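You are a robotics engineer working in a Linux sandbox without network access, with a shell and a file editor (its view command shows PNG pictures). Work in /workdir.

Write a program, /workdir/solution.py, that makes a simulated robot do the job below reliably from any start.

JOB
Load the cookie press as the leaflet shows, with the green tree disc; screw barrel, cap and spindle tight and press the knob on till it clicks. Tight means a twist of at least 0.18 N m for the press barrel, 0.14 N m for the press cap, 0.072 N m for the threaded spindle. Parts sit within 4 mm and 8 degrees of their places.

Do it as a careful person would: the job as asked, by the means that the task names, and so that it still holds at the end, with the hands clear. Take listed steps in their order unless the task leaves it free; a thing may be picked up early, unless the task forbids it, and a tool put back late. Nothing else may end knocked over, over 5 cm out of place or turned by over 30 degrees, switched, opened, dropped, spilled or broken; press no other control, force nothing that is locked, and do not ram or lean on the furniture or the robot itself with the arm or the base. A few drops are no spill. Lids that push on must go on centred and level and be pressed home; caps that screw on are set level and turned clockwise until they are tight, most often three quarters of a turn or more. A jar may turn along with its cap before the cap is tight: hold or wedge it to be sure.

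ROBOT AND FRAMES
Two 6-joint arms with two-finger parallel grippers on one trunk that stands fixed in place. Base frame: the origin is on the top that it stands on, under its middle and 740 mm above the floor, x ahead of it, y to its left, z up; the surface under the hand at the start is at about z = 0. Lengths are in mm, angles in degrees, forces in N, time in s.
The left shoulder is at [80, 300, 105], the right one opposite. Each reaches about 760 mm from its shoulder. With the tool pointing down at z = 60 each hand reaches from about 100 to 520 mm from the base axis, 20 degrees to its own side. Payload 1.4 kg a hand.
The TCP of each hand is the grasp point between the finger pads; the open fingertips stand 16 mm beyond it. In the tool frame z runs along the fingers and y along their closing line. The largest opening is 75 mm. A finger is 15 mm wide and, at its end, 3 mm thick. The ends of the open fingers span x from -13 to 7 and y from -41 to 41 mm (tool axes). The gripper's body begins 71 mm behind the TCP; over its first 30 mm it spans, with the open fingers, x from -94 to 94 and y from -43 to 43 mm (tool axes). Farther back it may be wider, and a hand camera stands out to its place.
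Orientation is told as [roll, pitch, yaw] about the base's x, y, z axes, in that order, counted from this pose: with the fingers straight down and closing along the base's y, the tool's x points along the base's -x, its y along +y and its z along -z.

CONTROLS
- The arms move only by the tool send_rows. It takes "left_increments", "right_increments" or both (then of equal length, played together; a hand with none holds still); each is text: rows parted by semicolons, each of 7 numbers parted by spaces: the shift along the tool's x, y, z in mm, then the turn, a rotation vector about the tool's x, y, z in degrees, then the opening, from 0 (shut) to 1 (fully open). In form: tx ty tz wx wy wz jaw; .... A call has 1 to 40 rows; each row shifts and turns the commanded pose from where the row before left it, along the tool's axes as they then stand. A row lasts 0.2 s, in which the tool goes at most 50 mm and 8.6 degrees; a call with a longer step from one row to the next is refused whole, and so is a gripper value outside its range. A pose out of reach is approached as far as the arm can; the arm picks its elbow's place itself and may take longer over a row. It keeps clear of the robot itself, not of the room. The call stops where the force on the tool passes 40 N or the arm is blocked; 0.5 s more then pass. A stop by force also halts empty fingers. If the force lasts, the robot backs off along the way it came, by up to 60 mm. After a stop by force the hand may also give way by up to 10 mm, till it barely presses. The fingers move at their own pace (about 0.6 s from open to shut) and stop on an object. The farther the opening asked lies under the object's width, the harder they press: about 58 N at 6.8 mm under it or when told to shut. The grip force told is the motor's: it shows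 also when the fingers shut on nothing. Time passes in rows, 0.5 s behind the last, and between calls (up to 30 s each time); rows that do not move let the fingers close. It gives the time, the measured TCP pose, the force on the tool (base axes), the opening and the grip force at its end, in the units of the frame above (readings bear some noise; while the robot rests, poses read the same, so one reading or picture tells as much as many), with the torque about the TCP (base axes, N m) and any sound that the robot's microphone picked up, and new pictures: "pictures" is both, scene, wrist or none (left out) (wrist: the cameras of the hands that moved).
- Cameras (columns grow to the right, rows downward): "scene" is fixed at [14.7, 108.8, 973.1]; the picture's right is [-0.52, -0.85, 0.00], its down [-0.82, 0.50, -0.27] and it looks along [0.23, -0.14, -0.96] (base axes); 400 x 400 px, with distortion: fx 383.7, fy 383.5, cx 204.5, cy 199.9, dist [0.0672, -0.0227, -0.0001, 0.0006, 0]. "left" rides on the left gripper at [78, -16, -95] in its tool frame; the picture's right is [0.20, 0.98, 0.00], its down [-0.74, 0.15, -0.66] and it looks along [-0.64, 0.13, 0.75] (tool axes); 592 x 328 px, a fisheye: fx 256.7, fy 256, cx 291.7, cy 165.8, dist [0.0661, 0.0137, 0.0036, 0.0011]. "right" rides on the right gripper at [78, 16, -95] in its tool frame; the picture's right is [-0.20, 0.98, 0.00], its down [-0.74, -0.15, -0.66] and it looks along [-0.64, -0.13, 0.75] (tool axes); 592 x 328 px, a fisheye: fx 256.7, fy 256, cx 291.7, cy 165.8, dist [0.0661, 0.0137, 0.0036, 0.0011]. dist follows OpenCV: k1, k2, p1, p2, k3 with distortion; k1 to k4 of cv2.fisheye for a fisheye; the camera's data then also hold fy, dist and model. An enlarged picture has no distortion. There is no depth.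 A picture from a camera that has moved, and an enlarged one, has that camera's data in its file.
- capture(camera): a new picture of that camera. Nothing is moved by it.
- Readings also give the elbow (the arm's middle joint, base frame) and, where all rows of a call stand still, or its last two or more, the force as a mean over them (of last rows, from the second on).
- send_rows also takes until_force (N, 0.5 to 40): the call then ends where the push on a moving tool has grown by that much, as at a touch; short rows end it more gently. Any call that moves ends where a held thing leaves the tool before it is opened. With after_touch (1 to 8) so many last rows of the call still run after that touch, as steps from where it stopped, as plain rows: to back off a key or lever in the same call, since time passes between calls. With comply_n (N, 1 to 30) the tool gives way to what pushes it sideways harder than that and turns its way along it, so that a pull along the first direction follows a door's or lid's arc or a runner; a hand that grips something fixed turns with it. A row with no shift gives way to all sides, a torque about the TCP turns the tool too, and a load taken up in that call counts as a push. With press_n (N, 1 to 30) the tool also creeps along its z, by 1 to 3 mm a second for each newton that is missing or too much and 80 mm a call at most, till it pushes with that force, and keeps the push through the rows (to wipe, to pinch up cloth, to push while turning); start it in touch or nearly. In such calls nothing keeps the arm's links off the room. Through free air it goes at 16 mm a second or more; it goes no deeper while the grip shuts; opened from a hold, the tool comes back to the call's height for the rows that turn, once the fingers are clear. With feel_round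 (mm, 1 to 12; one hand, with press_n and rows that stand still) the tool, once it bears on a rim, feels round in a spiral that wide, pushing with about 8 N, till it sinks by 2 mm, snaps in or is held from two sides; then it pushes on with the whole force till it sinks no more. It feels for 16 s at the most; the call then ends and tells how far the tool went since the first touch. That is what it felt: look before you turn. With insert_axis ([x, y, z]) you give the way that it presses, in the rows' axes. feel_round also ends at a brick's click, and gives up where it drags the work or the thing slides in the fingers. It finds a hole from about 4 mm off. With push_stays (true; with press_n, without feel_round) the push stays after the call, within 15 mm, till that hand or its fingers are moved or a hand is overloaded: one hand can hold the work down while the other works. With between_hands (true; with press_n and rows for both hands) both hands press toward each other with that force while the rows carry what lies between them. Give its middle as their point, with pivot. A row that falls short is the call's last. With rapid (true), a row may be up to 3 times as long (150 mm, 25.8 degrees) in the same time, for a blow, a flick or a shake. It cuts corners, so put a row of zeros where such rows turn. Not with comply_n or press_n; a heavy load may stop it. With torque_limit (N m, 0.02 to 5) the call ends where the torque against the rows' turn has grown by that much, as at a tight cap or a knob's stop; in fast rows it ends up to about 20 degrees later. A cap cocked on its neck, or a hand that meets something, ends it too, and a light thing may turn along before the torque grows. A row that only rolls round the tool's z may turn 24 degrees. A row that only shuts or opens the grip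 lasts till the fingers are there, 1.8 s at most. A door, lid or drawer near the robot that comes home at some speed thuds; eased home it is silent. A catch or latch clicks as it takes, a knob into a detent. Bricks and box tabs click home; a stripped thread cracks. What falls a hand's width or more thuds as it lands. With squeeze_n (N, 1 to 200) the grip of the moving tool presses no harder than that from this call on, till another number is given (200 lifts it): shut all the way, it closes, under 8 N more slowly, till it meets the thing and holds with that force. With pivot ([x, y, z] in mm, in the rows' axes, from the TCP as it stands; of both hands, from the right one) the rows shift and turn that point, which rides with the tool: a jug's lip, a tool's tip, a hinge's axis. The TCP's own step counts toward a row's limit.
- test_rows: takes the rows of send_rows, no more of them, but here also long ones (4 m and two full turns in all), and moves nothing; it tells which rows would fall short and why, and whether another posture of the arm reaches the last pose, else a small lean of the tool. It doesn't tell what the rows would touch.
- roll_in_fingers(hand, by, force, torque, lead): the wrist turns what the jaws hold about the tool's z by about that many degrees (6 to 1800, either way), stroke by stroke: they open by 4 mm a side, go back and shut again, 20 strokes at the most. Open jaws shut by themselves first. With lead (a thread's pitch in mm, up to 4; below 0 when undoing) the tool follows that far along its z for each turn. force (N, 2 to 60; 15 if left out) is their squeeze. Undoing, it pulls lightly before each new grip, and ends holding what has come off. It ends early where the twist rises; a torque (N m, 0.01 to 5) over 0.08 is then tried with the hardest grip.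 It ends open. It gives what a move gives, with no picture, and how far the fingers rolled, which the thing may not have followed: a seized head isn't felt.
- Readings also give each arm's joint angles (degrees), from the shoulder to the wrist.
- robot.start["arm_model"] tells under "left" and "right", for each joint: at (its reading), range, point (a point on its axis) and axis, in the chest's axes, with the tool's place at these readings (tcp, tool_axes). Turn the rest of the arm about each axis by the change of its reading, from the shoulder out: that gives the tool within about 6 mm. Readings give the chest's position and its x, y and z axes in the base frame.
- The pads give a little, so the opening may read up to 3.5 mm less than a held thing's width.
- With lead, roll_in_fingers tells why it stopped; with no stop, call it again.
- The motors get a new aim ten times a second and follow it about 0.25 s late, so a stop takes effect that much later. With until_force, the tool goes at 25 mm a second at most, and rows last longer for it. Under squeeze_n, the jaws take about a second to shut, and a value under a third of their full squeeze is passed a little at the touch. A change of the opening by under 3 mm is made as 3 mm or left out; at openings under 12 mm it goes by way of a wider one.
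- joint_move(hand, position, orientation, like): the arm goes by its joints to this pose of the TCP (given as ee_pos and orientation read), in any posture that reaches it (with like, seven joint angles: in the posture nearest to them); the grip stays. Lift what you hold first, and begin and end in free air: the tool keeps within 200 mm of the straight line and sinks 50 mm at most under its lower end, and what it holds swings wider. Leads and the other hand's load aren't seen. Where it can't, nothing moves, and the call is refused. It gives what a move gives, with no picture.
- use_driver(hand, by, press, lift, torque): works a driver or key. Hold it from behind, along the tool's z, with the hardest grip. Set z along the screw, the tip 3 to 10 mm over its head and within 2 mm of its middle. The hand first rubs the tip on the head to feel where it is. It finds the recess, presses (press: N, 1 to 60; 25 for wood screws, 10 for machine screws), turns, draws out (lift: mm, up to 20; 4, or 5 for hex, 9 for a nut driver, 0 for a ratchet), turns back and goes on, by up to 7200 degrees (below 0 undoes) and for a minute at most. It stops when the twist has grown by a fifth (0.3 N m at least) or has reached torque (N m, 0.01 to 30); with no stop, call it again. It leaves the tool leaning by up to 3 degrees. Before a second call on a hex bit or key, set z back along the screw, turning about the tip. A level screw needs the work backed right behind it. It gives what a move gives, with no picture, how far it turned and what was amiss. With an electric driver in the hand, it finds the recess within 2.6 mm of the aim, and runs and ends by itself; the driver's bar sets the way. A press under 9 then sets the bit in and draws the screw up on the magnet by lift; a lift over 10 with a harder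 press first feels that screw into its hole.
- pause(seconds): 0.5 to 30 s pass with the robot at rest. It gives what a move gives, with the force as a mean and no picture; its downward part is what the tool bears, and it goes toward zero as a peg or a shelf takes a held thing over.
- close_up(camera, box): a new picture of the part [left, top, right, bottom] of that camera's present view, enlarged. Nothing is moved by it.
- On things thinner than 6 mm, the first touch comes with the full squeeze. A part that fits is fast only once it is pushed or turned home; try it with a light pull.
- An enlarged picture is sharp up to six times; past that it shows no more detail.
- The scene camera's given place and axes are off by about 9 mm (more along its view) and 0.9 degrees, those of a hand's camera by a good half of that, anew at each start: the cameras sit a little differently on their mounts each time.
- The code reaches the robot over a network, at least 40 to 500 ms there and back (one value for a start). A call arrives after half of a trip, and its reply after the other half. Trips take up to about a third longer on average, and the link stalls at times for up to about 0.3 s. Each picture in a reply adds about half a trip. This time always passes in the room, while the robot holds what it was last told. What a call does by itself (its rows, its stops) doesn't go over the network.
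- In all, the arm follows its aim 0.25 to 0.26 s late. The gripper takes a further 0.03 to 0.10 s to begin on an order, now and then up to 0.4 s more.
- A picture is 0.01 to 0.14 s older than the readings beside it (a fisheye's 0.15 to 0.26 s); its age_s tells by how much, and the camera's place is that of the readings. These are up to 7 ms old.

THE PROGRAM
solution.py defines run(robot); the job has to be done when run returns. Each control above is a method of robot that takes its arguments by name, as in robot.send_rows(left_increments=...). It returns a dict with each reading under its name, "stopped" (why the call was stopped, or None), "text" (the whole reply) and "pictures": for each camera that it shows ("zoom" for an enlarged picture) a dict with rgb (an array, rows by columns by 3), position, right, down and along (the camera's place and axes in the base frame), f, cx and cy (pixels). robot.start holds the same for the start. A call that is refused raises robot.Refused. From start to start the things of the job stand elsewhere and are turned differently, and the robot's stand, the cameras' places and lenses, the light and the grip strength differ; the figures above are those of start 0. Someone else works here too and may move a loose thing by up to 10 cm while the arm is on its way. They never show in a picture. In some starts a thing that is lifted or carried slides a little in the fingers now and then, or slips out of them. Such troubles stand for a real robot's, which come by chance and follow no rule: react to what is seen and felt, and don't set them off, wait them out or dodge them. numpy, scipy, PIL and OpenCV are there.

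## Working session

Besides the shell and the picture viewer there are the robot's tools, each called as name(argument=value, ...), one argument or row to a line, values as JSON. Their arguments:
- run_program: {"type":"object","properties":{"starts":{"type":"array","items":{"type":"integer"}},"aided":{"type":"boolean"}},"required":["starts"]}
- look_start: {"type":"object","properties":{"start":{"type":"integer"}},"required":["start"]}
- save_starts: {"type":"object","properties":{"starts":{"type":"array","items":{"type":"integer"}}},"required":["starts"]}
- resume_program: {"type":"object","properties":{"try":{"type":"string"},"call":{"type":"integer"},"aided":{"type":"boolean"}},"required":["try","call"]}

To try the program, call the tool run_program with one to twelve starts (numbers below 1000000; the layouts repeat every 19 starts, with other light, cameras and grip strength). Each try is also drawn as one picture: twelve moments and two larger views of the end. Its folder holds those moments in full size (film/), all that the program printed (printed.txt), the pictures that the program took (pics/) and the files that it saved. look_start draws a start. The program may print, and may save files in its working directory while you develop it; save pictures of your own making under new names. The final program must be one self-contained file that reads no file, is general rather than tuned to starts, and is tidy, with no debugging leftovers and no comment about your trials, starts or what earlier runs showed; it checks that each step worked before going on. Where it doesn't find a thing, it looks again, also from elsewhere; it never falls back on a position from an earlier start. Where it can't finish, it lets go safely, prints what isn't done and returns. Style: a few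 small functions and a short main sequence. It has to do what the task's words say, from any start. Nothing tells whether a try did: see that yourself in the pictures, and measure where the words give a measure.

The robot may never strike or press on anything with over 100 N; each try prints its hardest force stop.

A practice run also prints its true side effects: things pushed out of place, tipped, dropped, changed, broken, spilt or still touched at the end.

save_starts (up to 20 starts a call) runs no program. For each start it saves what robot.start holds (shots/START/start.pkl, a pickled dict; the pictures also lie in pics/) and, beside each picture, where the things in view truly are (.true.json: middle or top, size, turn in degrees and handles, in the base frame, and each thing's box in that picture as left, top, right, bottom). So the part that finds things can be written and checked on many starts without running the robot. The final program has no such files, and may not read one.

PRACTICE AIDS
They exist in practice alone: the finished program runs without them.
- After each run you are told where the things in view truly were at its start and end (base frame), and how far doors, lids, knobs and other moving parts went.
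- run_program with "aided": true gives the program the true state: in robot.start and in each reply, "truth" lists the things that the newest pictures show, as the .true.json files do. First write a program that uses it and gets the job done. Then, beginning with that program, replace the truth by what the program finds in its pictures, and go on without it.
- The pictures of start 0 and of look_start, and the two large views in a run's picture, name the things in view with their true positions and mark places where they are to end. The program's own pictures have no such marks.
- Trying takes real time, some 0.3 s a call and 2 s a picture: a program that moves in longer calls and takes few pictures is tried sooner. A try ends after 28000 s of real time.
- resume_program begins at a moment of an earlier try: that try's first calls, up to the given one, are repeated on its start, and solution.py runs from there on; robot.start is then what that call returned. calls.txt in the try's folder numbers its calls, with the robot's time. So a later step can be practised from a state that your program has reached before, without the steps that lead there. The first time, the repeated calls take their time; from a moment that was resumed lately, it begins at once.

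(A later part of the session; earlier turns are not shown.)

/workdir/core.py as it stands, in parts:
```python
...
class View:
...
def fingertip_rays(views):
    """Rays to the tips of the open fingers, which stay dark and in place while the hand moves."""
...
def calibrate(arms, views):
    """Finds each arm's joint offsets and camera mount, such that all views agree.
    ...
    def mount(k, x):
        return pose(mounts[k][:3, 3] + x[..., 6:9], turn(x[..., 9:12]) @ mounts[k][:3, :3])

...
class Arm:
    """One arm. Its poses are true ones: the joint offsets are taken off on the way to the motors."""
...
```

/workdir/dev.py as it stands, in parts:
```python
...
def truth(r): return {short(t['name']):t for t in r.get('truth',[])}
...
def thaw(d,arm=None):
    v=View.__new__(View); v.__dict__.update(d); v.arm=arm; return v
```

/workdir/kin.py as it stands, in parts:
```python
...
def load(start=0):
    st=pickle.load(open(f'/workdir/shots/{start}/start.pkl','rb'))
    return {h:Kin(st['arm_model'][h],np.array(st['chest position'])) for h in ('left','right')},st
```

run_program(
  starts=[1,2,4,5,7,8,9,10,11,12,13,14],
)

```text
start 1: the program ran to its end; ended at 45 s after 18 calls; force stops 0; side effects: none; picture: runs/007_start1/film.png
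truly, at the start (base frame, mm): press nose ring middle [236.0, -147.0, 11.0], turned -95.0 degrees; tree disc middle [242.0, 67.0, 23.0], turned -107.0 degrees; chilled dough log middle [310.0, 46.0, 47.0], turned 158.0 degrees; piston middle [243.0, -265.0, 19.0], turned -104.0 degrees; press barrel middle [339.0, -31.0, 31.0], turned 178.0 degrees; press cap middle [349.0, -204.0, 21.0], turned 95.0 degrees; threaded spindle middle [344.0, -347.0, 62.0], turned -88.0 degrees; press knob middle [258.0, -345.0, 18.0], turned -172.0 degrees; parts board middle [292.0, -298.0, 18.0], turned -88.0 degrees; leaflet middle [539.0, -123.0, 133.0], turned -90.0 degrees; star disc middle [259.0, 127.0, 23.0], turned -107.0 degrees; disc board middle [295.0, 52.0, 11.0], turned -107.0 degrees; cross disc middle [224.0, 8.0, 23.0], turned -107.0 degrees
truly, at the end (base frame, mm): press nose ring middle [236.0, -147.0, 11.0], turned -95.0 degrees; tree disc middle [242.0, 67.0, 23.0], turned -107.0 degrees; chilled dough log middle [310.0, 46.0, 47.0], turned 158.0 degrees; piston middle [243.0, -265.0, 19.0], turned -104.0 degrees; press barrel middle [339.0, -31.0, 31.0], turned 178.0 degrees; press cap middle [349.0, -204.0, 21.0], turned 95.0 degrees; threaded spindle middle [344.0, -347.0, 62.0], turned -88.0 degrees; press knob middle [258.0, -345.0, 18.0], turned -172.0 degrees; parts board middle [292.0, -298.0, 18.0], turned -88.0 degrees; star disc middle [259.0, 127.0, 23.0], turned -107.0 degrees; disc board middle [295.0, 52.0, 11.0], turned -107.0 degrees; leaflet middle [539.0, -123.0, 133.0], turned -90.0 degrees; cross disc middle [224.0, 8.0, 23.0], turned -107.0 degrees

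start 2: the program ran to its end; ended at 46 s after 18 calls; force stops 0; side effects: none; picture: runs/007_start2/film.png
truly, at the start (base frame, mm): press nose ring middle [235.0, -29.0, 11.0], turned -80.0 degrees; tree disc middle [235.0, 160.0, 23.0], turned -90.0 degrees; chilled dough log middle [335.0, 205.0, 47.0], turned -90.0 degrees; piston middle [186.0, -138.0, 19.0], turned 134.0 degrees; press barrel middle [351.0, 135.0, 32.0], turned 89.0 degrees; press cap middle [356.0, -181.0, 21.0], turned -130.0 degrees; threaded spindle middle [327.0, -247.0, 62.0], turned -89.0 degrees; press knob middle [245.0, -216.0, 18.0], turned -45.0 degrees; parts board middle [275.0, -198.0, 18.0], turned -89.0 degrees; star disc middle [235.0, 222.0, 23.0], turned -90.0 degrees; disc board middle [290.0, 160.0, 11.0], turned -90.0 degrees; cross disc middle [235.0, 98.0, 23.0], turned -90.0 degrees; leaflet middle [534.0, -17.0, 133.0], turned -94.0 degrees
truly, at the end (base frame, mm): press nose ring middle [235.0, -29.0, 11.0], turned -80.0 degrees; tree disc middle [235.0, 160.0, 23.0], turned -90.0 degrees; chilled dough log middle [335.0, 205.0, 47.0], turned -90.0 degrees; piston middle [186.0, -138.0, 19.0], turned 134.0 degrees; press barrel middle [351.0, 135.0, 32.0], turned 89.0 degrees; press cap middle [356.0, -181.0, 21.0], turned -130.0 degrees; threaded spindle middle [327.0, -247.0, 62.0], turned -89.0 degrees; press knob middle [245.0, -216.0, 18.0], turned -45.0 degrees; star disc middle [235.0, 222.0, 23.0], turned -90.0 degrees; parts board middle [275.0, -198.0, 18.0], turned -89.0 degrees; disc board middle [290.0, 160.0, 11.0], turned -90.0 degrees; cross disc middle [235.0, 98.0, 23.0], turned -90.0 degrees

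start 4: the program ran to its end; ended at 49 s after 18 calls; force stops 0; side effects: none; picture: runs/007_start4/film.png
truly, at the start (base frame, mm): press nose ring middle [242.0, -25.0, 11.0], turned -78.0 degrees; tree disc middle [237.0, 204.0, 23.0], turned -104.0 degrees; chilled dough log middle [343.0, 198.0, 47.0], turned 176.0 degrees; piston middle [392.0, -191.0, 18.0], turned -105.0 degrees; press barrel middle [392.0, 64.0, 24.0], turned 65.0 degrees; press cap middle [392.0, -110.0, 18.0], turned 83.0 degrees; threaded spindle middle [340.0, -250.0, 62.0], turned -90.0 degrees; press knob middle [277.0, -184.0, 18.0], turned -16.0 degrees; star disc middle [252.0, 264.0, 23.0], turned -104.0 degrees; parts board middle [290.0, -200.0, 18.0], turned -90.0 degrees; disc board middle [290.0, 190.0, 11.0], turned -104.0 degrees; cross disc middle [222.0, 143.0, 23.0], turned -104.0 degrees; leaflet middle [543.0, -29.0, 133.0], turned -90.0 degrees
truly, at the end (base frame, mm): press nose ring middle [242.0, -25.0, 11.0], turned -78.0 degrees; tree disc middle [237.0, 204.0, 23.0], turned -104.0 degrees; chilled dough log middle [343.0, 198.0, 47.0], turned 176.0 degrees; piston middle [392.0, -191.0, 18.0], turned -105.0 degrees; press barrel middle [392.0, 64.0, 24.0], turned 65.0 degrees; press cap middle [392.0, -110.0, 18.0], turned 83.0 degrees; threaded spindle middle [340.0, -250.0, 62.0], turned -90.0 degrees; press knob middle [277.0, -184.0, 18.0], turned -16.0 degrees; star disc middle [252.0, 264.0, 23.0], turned -104.0 degrees; parts board middle [290.0, -200.0, 18.0], turned -90.0 degrees; disc board middle [290.0, 190.0, 11.0], turned -104.0 degrees; cross disc middle [222.0, 143.0, 23.0], turned -104.0 degrees

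start 5: the program ran to its end; ended at 53 s after 18 calls; force stops 0; side effects: none; picture: runs/007_start5/film.png
truly, at the start (base frame, mm): press nose ring middle [211.0, 25.0, 11.0], turned -85.0 degrees; tree disc middle [185.0, 210.0, 23.0], turned -90.0 degrees; chilled dough log middle [256.0, 209.0, 47.0], turned -166.0 degrees; piston middle [190.0, -100.0, 19.0], turned -90.0 degrees; press barrel middle [324.0, 190.0, 32.0], turned 111.0 degrees; press cap middle [287.0, -64.0, 21.0], turned 91.0 degrees; threaded spindle middle [290.0, -200.0, 62.0], turned -90.0 degrees; press knob middle [288.0, -147.0, 18.0], turned -63.0 degrees; disc board middle [240.0, 210.0, 11.0], turned -90.0 degrees; star disc middle [185.0, 272.0, 23.0], turned -90.0 degrees; parts board middle [240.0, -150.0, 18.0], turned -90.0 degrees; leaflet middle [495.0, 59.0, 133.0], turned -92.0 degrees; cross disc middle [185.0, 148.0, 23.0], turned -90.0 degrees; chocolate cookie middle [794.0, 79.0, 119.0], turned -96.0 degrees
truly, at the end (base frame, mm): press nose ring middle [211.0, 25.0, 11.0], turned -85.0 degrees; tree disc middle [185.0, 210.0, 23.0], turned -90.0 degrees; chilled dough log middle [256.0, 209.0, 47.0], turned -166.0 degrees; piston middle [190.0, -100.0, 19.0], turned -90.0 degrees; press barrel middle [324.0, 190.0, 32.0], turned 111.0 degrees; press cap middle [287.0, -64.0, 21.0], turned 91.0 degrees; threaded spindle middle [290.0, -200.0, 62.0], turned -90.0 degrees; press knob middle [288.0, -147.0, 18.0], turned -63.0 degrees; star disc middle [185.0, 272.0, 23.0], turned -90.0 degrees; disc board middle [240.0, 210.0, 11.0], turned -90.0 degrees; cross disc middle [185.0, 148.0, 23.0], turned -90.0 degrees; parts board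 middle [240.0, -150.0, 18.0], turned -90.0 degrees; leaflet middle [495.0, 59.0, 133.0], turned -92.0 degrees

start 7: the program ran to its end; ended at 48 s after 18 calls; force stops 0; side effects: none; picture: runs/007_start7/film.png
truly, at the start (base frame, mm): press nose ring middle [229.0, -93.0, 11.0], turned -94.0 degrees; tree disc middle [227.0, 102.0, 23.0], turned -89.0 degrees; chilled dough log middle [327.0, 149.0, 47.0], turned -89.0 degrees; piston middle [211.0, -182.0, 19.0], turned -70.0 degrees; press barrel middle [381.0, 41.0, 31.0], turned 95.0 degrees; press cap middle [306.0, -178.0, 21.0], turned -36.0 degrees; threaded spindle middle [340.0, -300.0, 62.0], turned -90.0 degrees; press knob middle [254.0, -272.0, 18.0], turned 19.0 degrees; parts board middle [290.0, -250.0, 18.0], turned -90.0 degrees; star disc middle [227.0, 164.0, 23.0], turned -89.0 degrees; leaflet middle [530.0, -73.0, 133.0], turned -89.0 degrees; disc board middle [282.0, 103.0, 11.0], turned -89.0 degrees; cross disc middle [228.0, 40.0, 23.0], turned -89.0 degrees
truly, at the end (base frame, mm): press nose ring middle [229.0, -93.0, 11.0], turned -94.0 degrees; tree disc middle [227.0, 102.0, 23.0], turned -89.0 degrees; chilled dough log middle [327.0, 149.0, 47.0], turned -89.0 degrees; piston middle [211.0, -182.0, 19.0], turned -70.0 degrees; press barrel middle [381.0, 41.0, 31.0], turned 95.0 degrees; press cap middle [306.0, -178.0, 21.0], turned -36.0 degrees; threaded spindle middle [340.0, -300.0, 62.0], turned -90.0 degrees; press knob middle [254.0, -272.0, 18.0], turned 19.0 degrees; parts board middle [290.0, -250.0, 18.0], turned -90.0 degrees; star disc middle [227.0, 164.0, 23.0], turned -89.0 degrees; disc board middle [282.0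, 103.0, 11.0], turned -89.0 degrees; cross disc middle [228.0, 40.0, 23.0], turned -89.0 degrees; leaflet middle [530.0, -73.0, 133.0], turned -89.0 degrees

start 8: the program ran to its end; ended at 50 s after 18 calls; force stops 0; side effects: none; picture: runs/007_start8/film.png
truly, at the start (base frame, mm): press nose ring middle [229.0, -25.0, 11.0], turned -68.0 degrees; tree disc middle [235.0, 160.0, 23.0], turned -90.0 degrees; chilled dough log middle [335.0, 205.0, 47.0], turned -90.0 degrees; piston middle [215.0, -243.0, 19.0], turned 60.0 degrees; press barrel middle [361.0, 121.0, 31.0], turned 117.0 degrees; press cap middle [351.0, -101.0, 21.0], turned 106.0 degrees; threaded spindle middle [340.0, -250.0, 62.0], turned -90.0 degrees; press knob middle [396.0, -240.0, 16.0], turned 119.0 degrees; parts board middle [290.0, -200.0, 18.0], turned -90.0 degrees; star disc middle [235.0, 222.0, 23.0], turned -90.0 degrees; disc board middle [290.0, 160.0, 11.0], turned -90.0 degrees; cross disc middle [235.0, 98.0, 23.0], turned -90.0 degrees; leaflet middle [545.0, -40.0, 133.0], turned -90.0 degrees
truly, at the end (base frame, mm): press nose ring middle [229.0, -25.0, 11.0], turned -68.0 degrees; tree disc middle [235.0, 160.0, 23.0], turned -90.0 degrees; chilled dough log middle [335.0, 205.0, 47.0], turned -90.0 degrees; piston middle [215.0, -243.0, 19.0], turned 60.0 degrees; press barrel middle [361.0, 121.0, 31.0], turned 117.0 degrees; press cap middle [351.0, -101.0, 21.0], turned 106.0 degrees; threaded spindle middle [340.0, -250.0, 62.0], turned -90.0 degrees; press knob middle [396.0, -240.0, 16.0], turned 119.0 degrees; star disc middle [235.0, 222.0, 23.0], turned -90.0 degrees; parts board middle [290.0, -200.0, 18.0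], turned -90.0 degrees; disc board middle [290.0, 160.0, 11.0], turned -90.0 degrees; cross disc middle [235.0, 98.0, 23.0], turned -90.0 degrees; leaflet middle [545.0, -40.0, 133.0], turned -90.0 degrees

start 9: the program ran to its end; ended at 45 s after 18 calls; force stops 0; side effects: none; picture: runs/007_start9/film.png
truly, at the start (base frame, mm): press nose ring middle [195.0, 18.0, 11.0], turned -109.0 degrees; tree disc middle [179.0, 210.0, 23.0], turned -88.0 degrees; chilled dough log middle [296.0, 227.0, 47.0], turned 63.0 degrees; piston middle [290.0, -140.0, 19.0], turned -76.0 degrees; press barrel middle [267.0, 150.0, 32.0], turned 123.0 degrees; press cap middle [327.0, -52.0, 18.0], turned -114.0 degrees; threaded spindle middle [290.0, -200.0, 62.0], turned -90.0 degrees; press knob middle [157.0, -159.0, 18.0], turned 84.0 degrees; disc board middle [234.0, 212.0, 11.0], turned -88.0 degrees; star disc middle [177.0, 272.0, 23.0], turned -88.0 degrees; cross disc middle [181.0, 148.0, 23.0], turned -88.0 degrees; parts board middle [240.0, -150.0, 18.0], turned -90.0 degrees; leaflet middle [489.0, 26.0, 133.0], turned -86.0 degrees
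truly, at the end (base frame, mm): press nose ring middle [195.0, 18.0, 11.0], turned -109.0 degrees; tree disc middle [179.0, 210.0, 23.0], turned -88.0 degrees; chilled dough log middle [296.0, 227.0, 47.0], turned 63.0 degrees; piston middle [290.0, -140.0, 19.0], turned -76.0 degrees; press barrel middle [267.0, 150.0, 32.0], turned 123.0 degrees; press cap middle [327.0, -52.0, 18.0], turned -114.0 degrees; threaded spindle middle [290.0, -200.0, 62.0], turned -90.0 degrees; press knob middle [157.0, -159.0, 18.0], turned 84.0 degrees; star disc middle [177.0, 272.0, 23.0], turned -88.0 degrees; disc board middle [234.0, 212.0, 11.0], turned -88.0 degrees; cross disc middle [181.0, 148.0, 23.0], turned -88.0 degrees; parts board middle [240.0, -150.0, 18.0], turned -90.0 degrees; leaflet middle [489.0, 26.0, 133.0], turned -86.0 degrees

start 10: the program ran to its end; ended at 46 s after 18 calls; force stops 0; side effects: none; picture: runs/007_start10/film.png
truly, at the start (base frame, mm): press nose ring middle [236.0, -84.0, 11.0], turned -110.0 degrees; tree disc middle [233.0, 106.0, 23.0], turned -87.0 degrees; chilled dough log middle [330.0, 156.0, 47.0], turned -87.0 degrees; piston middle [262.0, -239.0, 19.0], turned -51.0 degrees; press barrel middle [350.0, 79.0, 32.0], turned -127.0 degrees; press cap middle [348.0, -233.0, 21.0], turned 38.0 degrees; threaded spindle middle [341.0, -299.0, 62.0], turned -86.0 degrees; press knob middle [197.0, -299.0, 18.0], turned 110.0 degrees; parts board middle [288.0, -253.0, 18.0], turned -86.0 degrees; leaflet middle [536.0, -138.0, 133.0], turned -94.0 degrees; star disc middle [230.0, 168.0, 23.0], turned -87.0 degrees; disc board middle [288.0, 109.0, 11.0], turned -87.0 degrees; cross disc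 middle [236.0, 44.0, 23.0], turned -87.0 degrees
truly, at the end (base frame, mm): press nose ring middle [236.0, -84.0, 11.0], turned -110.0 degrees; tree disc middle [233.0, 106.0, 23.0], turned -87.0 degrees; chilled dough log middle [330.0, 156.0, 47.0], turned -87.0 degrees; piston middle [262.0, -239.0, 19.0], turned -51.0 degrees; press barrel middle [350.0, 79.0, 32.0], turned -127.0 degrees; press cap middle [348.0, -233.0, 21.0], turned 38.0 degrees; threaded spindle middle [341.0, -299.0, 62.0], turned -86.0 degrees; press knob middle [197.0, -299.0, 18.0], turned 110.0 degrees; parts board middle [288.0, -253.0, 18.0], turned -86.0 degrees; star disc middle [230.0, 168.0, 23.0], turned -87.0 degrees; disc board middle [288.0, 109.0, 11.0], turned -87.0 degrees; cross disc middle [236.0, 44.0, 23.0], turned -87.0 degrees; leaflet middle [536.0, -138.0, 133.0], turned -94.0 degrees

start 11: the program ran to its end; ended at 49 s after 18 calls; force stops 0; side effects: none; picture: runs/007_start11/film.png
truly, at the start (base frame, mm): press nose ring middle [231.0, 2.0, 11.0], turned -69.0 degrees; tree disc middle [235.0, 160.0, 23.0], turned -90.0 degrees; chilled dough log middle [346.0, 193.0, 47.0], turned 10.0 degrees; piston middle [268.0, -185.0, 19.0], turned 37.0 degrees; press barrel middle [398.0, 26.0, 24.0], turned -23.0 degrees; press cap middle [362.0, -121.0, 21.0], turned -22.0 degrees; threaded spindle middle [340.0, -250.0, 62.0], turned -90.0 degrees; press knob middle [240.0, -250.0, 18.0], turned -90.0 degrees; parts board middle [290.0, -200.0, 18.0], turned -90.0 degrees; star disc middle [235.0, 222.0, 23.0], turned -90.0 degrees; disc board middle [290.0, 160.0, 11.0], turned -90.0 degrees; leaflet middle [545.0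, -93.0, 133.0], turned -85.0 degrees; cross disc middle [235.0, 98.0, 23.0], turned -90.0 degrees; brown carton left top flap middle [370.0, 460.0, -187.0], turned to 0.0 degrees (shut 90.0, open 0.0); brown carton left wall middle [285.0, 460.0, -187.0], turned to 2.0 degrees (shut 90.0, open 0.0)
truly, at the end (base frame, mm): press nose ring middle [231.0, 2.0, 11.0], turned -69.0 degrees; tree disc middle [235.0, 160.0, 23.0], turned -90.0 degrees; chilled dough log middle [346.0, 193.0, 47.0], turned 10.0 degrees; piston middle [268.0, -185.0, 19.0], turned 37.0 degrees; press barrel middle [398.0, 26.0, 24.0], turned -23.0 degrees; press cap middle [362.0, -121.0, 21.0], turned -22.0 degrees; threaded spindle middle [340.0, -250.0, 62.0], turned -90.0 degrees; press knob middle [240.0, -250.0, 18.0], turned -90.0 degrees; star disc middle [235.0, 222.0, 23.0], turned -90.0 degrees; parts board middle [290.0, -200.0, 18.0], turned -90.0 degrees; disc board middle [290.0, 160.0, 11.0], turned -90.0 degrees; cross disc middle [235.0, 98.0, 23.0], turned -90.0 degrees; leaflet middle [545.0, -93.0, 133.0], turned -85.0 degrees; brown carton left wall middle [285.0, 460.0, -187.0], turned to 2.0 degrees (shut 90.0, open 0.0); brown carton left top flap middle [370.0, 460.0, -187.0], turned to 0.0 degrees (shut 90.0, open 0.0)
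truly, parts that move: brown carton left top flap turns from 90 (shut) to 0 (open) degrees: 0 at the start, 0 to 0 on the way, 0 at the end; brown carton left wall turns from 90 (shut) to 0 (open) degrees: 2 at the start, 2 to 2 on the way, 2 at the end

start 12: the program ran to its end; ended at 46 s after 18 calls; force stops 0; side effects: none; picture: runs/007_start12/film.png
truly, at the start (base frame, mm): press nose ring middle [220.0, -37.0, 11.0], turned -99.0 degrees; tree disc middle [192.0, 183.0, 23.0], turned -95.0 degrees; chilled dough log middle [338.0, 182.0, 47.0], turned 96.0 degrees; piston middle [194.0, -131.0, 19.0], turned -23.0 degrees; press barrel middle [272.0, 100.0, 32.0], turned 79.0 degrees; press cap middle [341.0, -96.0, 17.0], turned -101.0 degrees; threaded spindle middle [290.0, -250.0, 62.0], turned -90.0 degrees; press knob middle [228.0, -238.0, 18.0], turned -87.0 degrees; parts board middle [240.0, -200.0, 18.0], turned -90.0 degrees; disc board middle [247.0, 178.0, 11.0], turned -95.0 degrees; cross disc middle [186.0, 121.0, 23.0], turned -95.0 degrees; leaflet middle [488.0, -16.0, 133.0], turned -90.0 degrees
truly, at the end (base frame, mm): press nose ring middle [220.0, -37.0, 11.0], turned -99.0 degrees; tree disc middle [192.0, 183.0, 23.0], turned -95.0 degrees; chilled dough log middle [338.0, 182.0, 47.0], turned 96.0 degrees; piston middle [194.0, -131.0, 19.0], turned -23.0 degrees; press barrel middle [272.0, 100.0, 32.0], turned 79.0 degrees; press cap middle [341.0, -96.0, 17.0], turned -101.0 degrees; threaded spindle middle [290.0, -250.0, 62.0], turned -90.0 degrees; press knob middle [228.0, -238.0, 18.0], turned -87.0 degrees; star disc middle [197.0, 245.0, 23.0], turned -95.0 degrees; parts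 board middle [240.0, -200.0, 18.0], turned -90.0 degrees; disc board middle [247.0, 178.0, 11.0], turned -95.0 degrees; cross disc middle [186.0, 121.0, 23.0], turned -95.0 degrees; leaflet middle [488.0, -16.0, 133.0], turned -90.0 degrees

start 13: the program ran to its end; ended at 52 s after 18 calls; force stops 0; side effects: none; picture: runs/007_start13/film.png
truly, at the start (base frame, mm): press nose ring middle [264.0, -28.0, 11.0], turned -115.0 degrees; tree disc middle [215.0, 135.0, 23.0], turned -79.0 degrees; chilled dough log middle [305.0, 197.0, 47.0], turned -79.0 degrees; piston middle [394.0, -219.0, 17.0], turned 165.0 degrees; press barrel middle [342.0, 114.0, 32.0], turned 93.0 degrees; press cap middle [354.0, -104.0, 21.0], turned -103.0 degrees; threaded spindle middle [340.0, -250.0, 62.0], turned -90.0 degrees; press knob middle [187.0, -227.0, 16.0], turned -104.0 degrees; parts board middle [290.0, -200.0, 18.0], turned -90.0 degrees; disc board middle [269.0, 145.0, 11.0], turned -79.0 degrees; star disc middle [204.0, 195.0, 23.0], turned -79.0 degrees; cross disc middle [226.0, 74.0, 23.0], turned -79.0 degrees; leaflet middle [540.0, -7.0, 133.0], turned -86.0 degrees
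truly, at the end (base frame, mm): press nose ring middle [264.0, -28.0, 11.0], turned -115.0 degrees; tree disc middle [215.0, 135.0, 23.0], turned -79.0 degrees; chilled dough log middle [305.0, 197.0, 47.0], turned -79.0 degrees; piston middle [394.0, -219.0, 17.0], turned 165.0 degrees; press barrel middle [342.0, 114.0, 32.0], turned 93.0 degrees; press cap middle [354.0, -104.0, 21.0], turned -103.0 degrees; threaded spindle middle [340.0, -250.0, 62.0], turned -90.0 degrees; press knob middle [187.0, -227.0, 16.0], turned -104.0 degrees; star disc middle [204.0, 195.0, 23.0], turned -79.0 degrees; parts board middle [290.0, -200.0, 18.0], turned -90.0 degrees; disc board middle [269.0, 145.0, 11.0], turned -79.0 degrees; cross disc middle [226.0, 74.0, 23.0], turned -79.0 degrees

start 14: the program ran to its end; ended at 49 s after 18 calls; force stops 0; side effects: none; picture: runs/007_start14/film.png
truly, at the start (base frame, mm): press nose ring middle [214.0, 57.0, 11.0], turned -101.0 degrees; tree disc middle [185.0, 210.0, 23.0], turned -90.0 degrees; chilled dough log middle [319.0, 171.0, 47.0], turned -111.0 degrees; piston middle [168.0, -160.0, 19.0], turned -23.0 degrees; press barrel middle [249.0, 183.0, 32.0], turned -86.0 degrees; press cap middle [302.0, -74.0, 21.0], turned 6.0 degrees; threaded spindle middle [290.0, -200.0, 62.0], turned -90.0 degrees; press knob middle [333.0, -252.0, 17.0], turned 11.0 degrees; leaflet middle [489.0, 98.0, 133.0], turned -95.0 degrees; disc board middle [240.0, 210.0, 11.0], turned -90.0 degrees; star disc middle [185.0, 272.0, 23.0], turned -90.0 degrees; parts board middle [240.0, -150.0, 18.0], turned -90.0 degrees; cross disc middle [185.0, 148.0, 23.0], turned -90.0 degrees
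truly, at the end (base frame, mm): press nose ring middle [214.0, 57.0, 11.0], turned -101.0 degrees; tree disc middle [185.0, 210.0, 23.0], turned -90.0 degrees; chilled dough log middle [319.0, 171.0, 47.0], turned -111.0 degrees; piston middle [168.0, -160.0, 19.0], turned -23.0 degrees; press barrel middle [249.0, 183.0, 32.0], turned -86.0 degrees; press cap middle [302.0, -74.0, 21.0], turned 6.0 degrees; threaded spindle middle [290.0, -200.0, 62.0], turned -90.0 degrees; press knob middle [333.0, -252.0, 17.0], turned 11.0 degrees; star disc middle [185.0, 272.0, 23.0], turned -90.0 degrees; disc board middle [240.0, 210.0, 11.0], turned -90.0 degrees; cross disc middle [185.0, 148.0, 23.0], turned -90.0 degrees; parts board middle [240.0, -150.0, 18.0], turned -90.0 degrees; leaflet middle [489.0, 98.0, 133.0], turned -95.0 degrees
```

run_program(
  starts=[15,16,17,18],
)

```text
start 15: the program ran to its end; ended at 51 s after 18 calls; force stops 0; side effects: none; picture: runs/008_start15/film.png
truly, at the start (base frame, mm): press nose ring middle [236.0, -54.0, 11.0], turned -83.0 degrees; tree disc middle [224.0, 101.0, 23.0], turned -88.0 degrees; chilled dough log middle [366.0, 132.0, 47.0], turned 79.0 degrees; piston middle [355.0, -244.0, 19.0], turned 95.0 degrees; press barrel middle [335.0, 46.0, 31.0], turned 154.0 degrees; press cap middle [333.0, -145.0, 20.0], turned -91.0 degrees; threaded spindle middle [340.0, -300.0, 62.0], turned -90.0 degrees; press knob middle [198.0, -280.0, 18.0], turned 71.0 degrees; parts board middle [290.0, -250.0, 18.0], turned -90.0 degrees; disc board middle [279.0, 103.0, 11.0], turned -88.0 degrees; leaflet middle [548.0, -20.0, 133.0], turned -93.0 degrees; cross disc middle [226.0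, 39.0, 23.0], turned -88.0 degrees; brown carton left top flap middle [370.0, 410.0, -187.0], turned to 0.0 degrees (shut 90.0, open 0.0); brown carton middle [285.0, 380.0, -193.0], turned -90.0 degrees; brown carton left wall middle [285.0, 410.0, -187.0], turned to 2.0 degrees (shut 90.0, open 0.0); brown carton left bottom flap middle [200.0, 410.0, -187.0], turned to 0.0 degrees (shut 90.0, open 0.0)
truly, at the end (base frame, mm): press nose ring middle [236.0, -54.0, 11.0], turned -83.0 degrees; tree disc middle [224.0, 101.0, 23.0], turned -88.0 degrees; chilled dough log middle [366.0, 132.0, 47.0], turned 79.0 degrees; piston middle [355.0, -244.0, 19.0], turned 95.0 degrees; press barrel middle [335.0, 46.0, 31.0], turned 154.0 degrees; press cap middle [333.0, -145.0, 20.0], turned -91.0 degrees; threaded spindle middle [340.0, -300.0, 62.0], turned -90.0 degrees; press knob middle [198.0, -280.0, 18.0], turned 71.0 degrees; parts board middle [290.0, -250.0, 18.0], turned -90.0 degrees; star disc middle [221.0, 163.0, 23.0], turned -88.0 degrees; disc board middle [279.0, 103.0, 11.0], turned -88.0 degrees; cross disc middle [226.0, 39.0, 23.0], turned -88.0 degrees; brown carton left bottom flap middle [200.0, 410.0, -187.0], turned to 0.0 degrees (shut 90.0, open 0.0); brown carton left wall middle [285.0, 410.0, -187.0], turned to 2.0 degrees (shut 90.0, open 0.0); brown carton middle [285.0, 380.0, -193.0], turned -90.0 degrees; brown carton left top flap middle [370.0, 410.0, -187.0], turned to 0.0 degrees (shut 90.0, open 0.0)
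truly, parts that move: brown carton left top flap turns from 90 (shut) to 0 (open) degrees: 0 at the start, 0 to 0 on the way, 0 at the end; brown carton left wall turns from 90 (shut) to 0 (open) degrees: 2 at the start, 2 to 2 on the way, 2 at the end; brown carton left bottom flap turns from 90 (shut) to 0 (open) degrees: 0 at the start, 0 to 0 on the way, 0 at the end

start 16: the program ran to its end; ended at 48 s after 18 calls; force stops 0; side effects: none; picture: runs/008_start16/film.png
truly, at the start (base frame, mm): press nose ring middle [263.0, -30.0, 11.0], turned -75.0 degrees; tree disc middle [235.0, 160.0, 23.0], turned -90.0 degrees; chilled dough log middle [369.0, 206.0, 47.0], turned -113.0 degrees; piston middle [340.0, -105.0, 19.0], turned -162.0 degrees; press barrel middle [312.0, 117.0, 32.0], turned 146.0 degrees; press cap middle [389.0, -182.0, 20.0], turned 104.0 degrees; threaded spindle middle [340.0, -250.0, 62.0], turned -90.0 degrees; press knob middle [243.0, -232.0, 18.0], turned 8.0 degrees; parts board middle [290.0, -200.0, 18.0], turned -90.0 degrees; star disc middle [235.0, 222.0, 23.0], turned -90.0 degrees; disc board middle [290.0, 160.0, 11.0], turned -90.0 degrees; leaflet middle [541.0, -76.0, 133.0], turned -89.0 degrees; cross disc middle [235.0, 98.0, 23.0], turned -90.0 degrees
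truly, at the end (base frame, mm): press nose ring middle [263.0, -30.0, 11.0], turned -75.0 degrees; tree disc middle [235.0, 160.0, 23.0], turned -90.0 degrees; chilled dough log middle [369.0, 206.0, 47.0], turned -113.0 degrees; piston middle [340.0, -105.0, 19.0], turned -162.0 degrees; press barrel middle [312.0, 117.0, 32.0], turned 146.0 degrees; press cap middle [389.0, -182.0, 20.0], turned 104.0 degrees; threaded spindle middle [340.0, -250.0, 62.0], turned -90.0 degrees; press knob middle [243.0, -232.0, 18.0], turned 8.0 degrees; star disc middle [235.0, 222.0, 23.0], turned -90.0 degrees; parts board middle [290.0, -200.0, 18.0], turned -90.0 degrees; disc board middle [290.0, 160.0, 11.0], turned -90.0 degrees; cross disc middle [235.0, 98.0, 23.0], turned -90.0 degrees; leaflet middle [541.0, -76.0, 133.0], turned -89.0 degrees

start 17: the program ran to its end; ended at 52 s after 18 calls; force stops 0; side effects: none; picture: runs/008_start17/film.png
truly, at the start (base frame, mm): press nose ring middle [178.0, 18.0, 11.0], turned -71.0 degrees; tree disc middle [193.0, 235.0, 23.0], turned -108.0 degrees; chilled dough log middle [326.0, 219.0, 47.0], turned -175.0 degrees; piston middle [190.0, -100.0, 19.0], turned -90.0 degrees; press barrel middle [242.0, 142.0, 32.0], turned 116.0 degrees; press cap middle [277.0, -69.0, 21.0], turned 81.0 degrees; threaded spindle middle [290.0, -200.0, 62.0], turned -90.0 degrees; press knob middle [165.0, -171.0, 18.0], turned 96.0 degrees; leaflet middle [485.0, 99.0, 133.0], turned -89.0 degrees; star disc middle [212.0, 294.0, 23.0], turned -108.0 degrees; disc board middle [245.0, 218.0, 11.0], turned -108.0 degrees; parts board middle [240.0, -150.0, 18.0], turned -90.0 degrees; cross disc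 middle [174.0, 176.0, 23.0], turned -108.0 degrees
truly, at the end (base frame, mm): press nose ring middle [178.0, 18.0, 11.0], turned -71.0 degrees; tree disc middle [193.0, 235.0, 23.0], turned -108.0 degrees; chilled dough log middle [326.0, 219.0, 47.0], turned -175.0 degrees; piston middle [190.0, -100.0, 19.0], turned -90.0 degrees; press barrel middle [242.0, 142.0, 32.0], turned 116.0 degrees; press cap middle [277.0, -69.0, 21.0], turned 81.0 degrees; threaded spindle middle [290.0, -200.0, 62.0], turned -90.0 degrees; press knob middle [165.0, -171.0, 18.0], turned 96.0 degrees; star disc middle [212.0, 294.0, 23.0], turned -108.0 degrees; disc board middle [245.0, 218.0, 11.0], turned -108.0 degrees; cross disc middle [174.0, 176.0, 23.0], turned -108.0 degrees; parts board middle [240.0, -150.0, 18.0], turned -90.0 degrees; leaflet middle [485.0, 99.0, 133.0], turned -89.0 degrees

start 18: the program ran to its end; ended at 45 s after 18 calls; force stops 0; side effects: none; picture: runs/008_start18/film.png
truly, at the start (base frame, mm): press nose ring middle [200.0, -79.0, 11.0], turned -67.0 degrees; tree disc middle [184.0, 101.0, 23.0], turned -87.0 degrees; chilled dough log middle [315.0, 141.0, 47.0], turned -4.0 degrees; piston middle [162.0, -238.0, 19.0], turned -19.0 degrees; press barrel middle [305.0, -1.0, 30.0], turned -160.0 degrees; press cap middle [300.0, -187.0, 21.0], turned -166.0 degrees; threaded spindle middle [290.0, -300.0, 62.0], turned -90.0 degrees; press knob middle [190.0, -300.0, 18.0], turned -90.0 degrees; parts board middle [240.0, -250.0, 18.0], turned -90.0 degrees; star disc middle [181.0, 163.0, 23.0], turned -87.0 degrees; disc board middle [239.0, 103.0, 11.0], turned -87.0 degrees; leaflet middle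 [489.0, -8.0, 133.0], turned -86.0 degrees; brown carton left top flap middle [320.0, 410.0, -187.0], turned to 0.0 degrees (shut 90.0, open 0.0); cross disc middle [187.0, 39.0, 23.0], turned -87.0 degrees; brown carton left wall middle [235.0, 410.0, -187.0], turned to 2.0 degrees (shut 90.0, open 0.0); brown carton left bottom flap middle [150.0, 410.0, -187.0], turned to 0.0 degrees (shut 90.0, open 0.0)
truly, at the end (base frame, mm): press nose ring middle [200.0, -79.0, 11.0], turned -67.0 degrees; tree disc middle [184.0, 101.0, 23.0], turned -87.0 degrees; chilled dough log middle [315.0, 141.0, 47.0], turned -4.0 degrees; piston middle [162.0, -238.0, 19.0], turned -19.0 degrees; press barrel middle [305.0, -1.0, 30.0], turned -160.0 degrees; press cap middle [300.0, -187.0, 21.0], turned -166.0 degrees; threaded spindle middle [290.0, -300.0, 62.0], turned -90.0 degrees; press knob middle [190.0, -300.0, 18.0], turned -90.0 degrees; parts board middle [240.0, -250.0, 18.0], turned -90.0 degrees; star disc middle [181.0, 163.0, 23.0], turned -87.0 degrees; disc board middle [239.0, 103.0, 11.0], turned -87.0 degrees; cross disc middle [187.0, 39.0, 23.0], turned -87.0 degrees; brown carton left wall middle [235.0, 410.0, -187.0], turned to 2.0 degrees (shut 90.0, open 0.0); brown carton left bottom flap middle [150.0, 410.0, -187.0], turned to 0.0 degrees (shut 90.0, open 0.0); brown carton left top flap middle [320.0, 410.0, -187.0], turned to 0.0 degrees (shut 90.0, open 0.0); leaflet middle [489.0, -8.0, 133.0], turned -86.0 degrees
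truly, parts that move: brown carton left top flap turns from 90 (shut) to 0 (open) degrees: 0 at the start, 0 to 0 on the way, 0 at the end; brown carton left wall turns from 90 (shut) to 0 (open) degrees: 2 at the start, 2 to 2 on the way, 2 at the end; brown carton left bottom flap turns from 90 (shut) to 0 (open) degrees: 0 at the start, 0 to 0 on the way, 0 at the end
```

```bash
cd /workdir; ls -l --time-style=full-iso runs/00[78]*/survey.pkl | cut -c30-; cat runs/00[78]*/log.txt | grep -v "w 7[45].[0-9] 0.[0-9]  $" | cut -c1-250
```

```text
750 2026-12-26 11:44:21.372938244 +0000 runs/007_start1/survey.pkl
755 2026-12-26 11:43:52.727057927 +0000 runs/007_start10/survey.pkl
749 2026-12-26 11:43:54.104939469 +0000 runs/007_start11/survey.pkl
754 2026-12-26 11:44:20.120938300 +0000 runs/007_start12/survey.pkl
755 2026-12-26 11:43:54.184939465 +0000 runs/007_start13/survey.pkl
757 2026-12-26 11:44:09.092938796 +0000 runs/007_start14/survey.pkl
749 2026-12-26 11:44:06.868938895 +0000 runs/007_start2/survey.pkl
754 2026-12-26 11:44:22.988938171 +0000 runs/007_start4/survey.pkl
749 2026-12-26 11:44:09.444938780 +0000 runs/007_start5/survey.pkl
753 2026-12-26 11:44:21.484938239 +0000 runs/007_start7/survey.pkl
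755 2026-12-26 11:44:08.932938803 +0000 runs/007_start8/survey.pkl
753 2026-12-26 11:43:52.388939546 +0000 runs/007_start9/survey.pkl
753 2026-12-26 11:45:09.588936079 +0000 runs/008_start15/survey.pkl
750 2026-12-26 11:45:07.432936176 +0000 runs/008_start16/survey.pkl
755 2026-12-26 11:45:10.688936029 +0000 runs/008_start17/survey.pkl
756 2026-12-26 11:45:08.100936146 +0000 runs/008_start18/survey.pkl
```

```bash
cd /workdir; cat > off.py <<'EOF'
"""offline helpers"""
from dev import *
import glob, json, types
from mont import mont, scatter
def tru(s): return truth({'truth':json.load(open(f'/workdir/shots/{s%19}/pics/000_scene.true.json'))['things']})
def survey(s):
    f=glob.glob(f'/workdir/runs/00[678]_start{s}/survey.pkl')[0]
    vs,st=pickle.load(open(f,'rb')); rb=types.SimpleNamespace(start=st)
    arms=[Arm(rb,'left'),Arm(rb,'right')]
    return arms,[thaw(d,arms[d['name']=='right']) for d in vs]
def calibrated(s):
    vs,st=pickle.load(open(f'/workdir/cal/{s}.pkl','rb')); rb=types.SimpleNamespace(start=st)
    arms=[Arm(rb,'left'),Arm(rb,'right')]; views=[thaw(d,arms[d['name']=='right']) for d in vs]
    for v in views: v.arm.offsets=v.offsets; v.arm.mount=v.mount
    return arms,views
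EOF
cat > t_tips.py <<'EOF'
from off import *
core.TIPW=0
rows=[];ims=[]
for s in range(19):
    arms,views=survey(s); m0=[a.mount for a in arms]
    tips=[fingertip_rays([v for v in views if v.arm is a]) for a in arms]
    try: calibrate(arms,views)
    except Trouble as e: print(s,e); continue
    for a,t,m in zip(arms,tips,m0):
        d=t@a.mount[:3,:3].T; e=a.mount[:3,3]
        # points on both rays with equal x,z and y gap 77.2
        from scipy.optimize import least_squares
        r=least_squares(lambda k:(e+k[1]*d[1])-(e+k[0]*d[0])-[0,77.2,0],[140,140]); P=e+r.x[:,None]*d
        rows.append(np.r_[P.mean(0),P.mean(0)-(a.mount-m)[:3,3],r.fun])
        print(s,a.name,rows[-1],a.offsets)
rows=np.array(rows); print(np.mean(rows[::2],0),np.mean(rows[1::2],0),rows.std(0),sep='\n')
EOF
OMP_NUM_THREADS=1 python3 t_tips.py
```

```text
0 left [ 4.03 -0.43 14.17 -0.67 -3.16 17.57  0.01 -0.    0.01] [ 0.98  0.49 -0.35 -2.24 -0.93 -0.72]
0 right [ 4.98  0.96 14.65  2.64 -4.5  24.24 -0.08 -0.   -0.05] [-1.15  0.68 -0.21  0.84  0.83  1.71]
1 left [ 5.32 -0.1  13.94  6.45  5.57 16.86 -0.15 -0.   -0.1 ] [ 2.8   0.41 -0.67 -3.63  1.49 -2.84]
1 right [ 5.68  0.84 13.88  6.08  2.1  17.47  0.48 -0.    0.3 ] [-2.54  0.49  0.29  1.42 -0.97 -1.35]
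2 left [ 5.41 -0.26 13.71  4.7   0.47 20.63  0.2  -0.    0.13] [ 0.46  0.36 -0.44 -0.82 -3.48  3.39]
2 right [ 5.01  0.93 12.68 -1.93 -6.01 14.08 -0.18 -0.   -0.13] [-1.98  0.25  0.51  2.77 -0.04 -1.13]
3 left [ 5.31 -0.71 15.66  3.24 -1.71 21.04  0.36 -0.    0.23] [ 1.55  0.53 -0.74 -1.8   1.53  0.07]
3 right [ 5.83  1.69 14.83  5.24  2.13 17.66 -0.23 -0.   -0.15] [-1.36  0.45 -0.16  0.71 -0.16  0.42]
4 left [ 5.23  0.19 13.    2.48  0.96 13.59 -0.53 -0.01 -0.37] [-0.76  0.7  -0.24 -2.09 -4.62  2.57]
4 right [ 5.09  0.35 11.44 11.65 -1.51 10.62  0.52 -0.    0.33] [-0.91  0.79  0.18 -0.49  0.02 -2.82]
5 left [ 4.8  -1.23 12.88  4.25 -7.5  14.49  0.69 -0.01  0.46] [1.2  0.36 0.14 0.64 0.08 1.64]
5 right [ 5.2   1.5   9.72  0.01  6.14 10.24 -0.11 -0.   -0.08] [-1.43  0.61  1.11  3.49  0.08 -0.08]
6 left [ 4.77 -0.22 14.47 -4.61  1.47 21.4  -0.06 -0.   -0.04] [ 0.79  0.22 -0.66 -1.22  2.23  2.48]
6 right [ 6.59  2.04 14.04  5.94  4.58 16.87 -0.27 -0.   -0.18] [-0.98  0.63 -0.35 -0.26 -0.41  1.89]
7 left [ 6.23 -0.03 11.42 11.16  2.55  6.19  0.27 -0.    0.18] [ 0.88  0.74 -0.39 -0.93  1.98  1.63]
7 right [ 5.02  1.14 11.85  9.55  1.51 14.57  0.53 -0.01  0.33] [-1.83  0.69  0.45  0.22 -3.33 -3.73]
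8 left [ 5.17 -0.36 13.5  -0.87 -2.08 18.86  0.32 -0.    0.22] [ 0.96  0.61 -0.47  1.28  1.15  0.05]
8 right [ 4.41  1.08 12.94  1.09  0.55 18.66  0.49 -0.    0.33] [-1.25  0.6   0.51  2.49 -1.17 -1.72]
9 left [ 4.81 -0.67 11.89  1.32 -2.05 14.09 -0.03 -0.   -0.02] [-1.4   0.38  0.64  1.94  0.66 -0.16]
9 right [ 4.81  1.39 14.29  0.65  6.82 23.59 -0.39 -0.   -0.26] [ 0.76  0.56 -0.48 -0.71 -1.65  0.89]
10 left [ 5.47 -0.02 15.34  4.12 -0.29 21.41  0.25 -0.    0.16] [ 2.17  0.17 -1.16 -1.57  1.02 -0.26]
10 right [ 3.86  1.31 11.92  1.1   1.   17.91  0.34 -0.    0.23] [-2.27  0.08  0.68  2.37 -0.45 -2.03]
11 left [ 6.19 -0.24 11.82  4.97 -2.62  9.47  0.39 -0.    0.27] [ 1.32  0.53 -0.34 -1.2  -1.25  0.01]
11 right [ 6.47  1.58  8.99 14.66 -0.7   6.8   0.35 -0.    0.21] [-1.23  0.31  0.66  2.93  3.16 -0.6 ]
12 left [ 6.18 -0.09 12.25 12.38 -6.1   5.83  0.2  -0.    0.13] [ 0.61  0.6   0.22 -1.6   0.68  0.15]
12 right [ 4.86  1.27 12.28  1.91  0.75 22.17 -0.11 -0.   -0.07] [-0.28  1.23 -0.53  0.76  1.75 -1.99]
13 left [ 5.11 -0.37 14.34  6.46 -3.83 18.75  0.28 -0.    0.18] [ 1.37  0.35 -0.4   0.63  2.37  1.17]
13 right [ 4.71  0.81 12.84  2.71  4.68 14.04  0.59 -0.01  0.4 ] [-1.67  0.91  0.14  2.65 -2.35  0.31]
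14 left [ 5.8  -0.23 10.72  3.29  2.81 17.32 -0.26 -0.   -0.17] [-0.51  0.91  1.09  2.47  0.67 -6.09]
14 right [ 6.5   0.94 11.96  8.37  1.98  9.13  0.34 -0.    0.23] [ 1.45  1.23 -0.32  1.02  2.12 -1.84]
15 left [ 6.14  0.32 10.98  6.66 -2.91 12.93 -0.23 -0.   -0.15] [-0.13  0.52  0.35  2.3   0.02 -2.93]
15 right [ 8.34  0.67 13.17 14.86 -0.49 10.14  0.06 -0.    0.04] [ 1.    0.59  0.17  1.94  2.39 -1.13]
16 left [ 6.25 -0.39 10.43  7.59 -4.22  5.63  0.7  -0.01  0.49] [-1.85  0.81  0.23 -0.65 -0.71 -3.28]
16 right [ 4.89  1.46 13.16  9.82  2.82  7.37 -0.01 -0.   -0.  ] [ 1.9   0.28 -0.16 -3.96  0.74 -0.72]
17 left [ 4.48 -0.52 12.86 12.12 -2.61 14.25 -0.06 -0.   -0.04] [ 0.56  0.15 -0.07 -4.2  -1.15  4.69]
17 right [ 5.27  1.34 13.57  2.    2.74 19.16  0.18 -0.    0.12] [-1.88  0.73 -0.23 -0.83 -1.26 -0.61]
18 left [ 5.94 -0.16 10.87  7.79  0.41 11.61 -0.17 -0.   -0.11] [-1.04  0.59  0.48  3.04  2.19 -0.04]
18 right [ 4.59  0.9  11.57  3.45  0.15  9.17 -0.04 -0.   -0.03] [ 1.46  0.56 -0.3  -0.75 -0.41 -0.11]
[ 5.4  -0.29 12.85  4.89 -1.31 14.84  0.11 -0.    0.08]
[ 5.38  1.17 12.62  5.25  1.3  14.94  0.13 -0.    0.08]
[0.83 0.82 1.53 4.58 3.39 5.18 0.31 0.   0.21]
```

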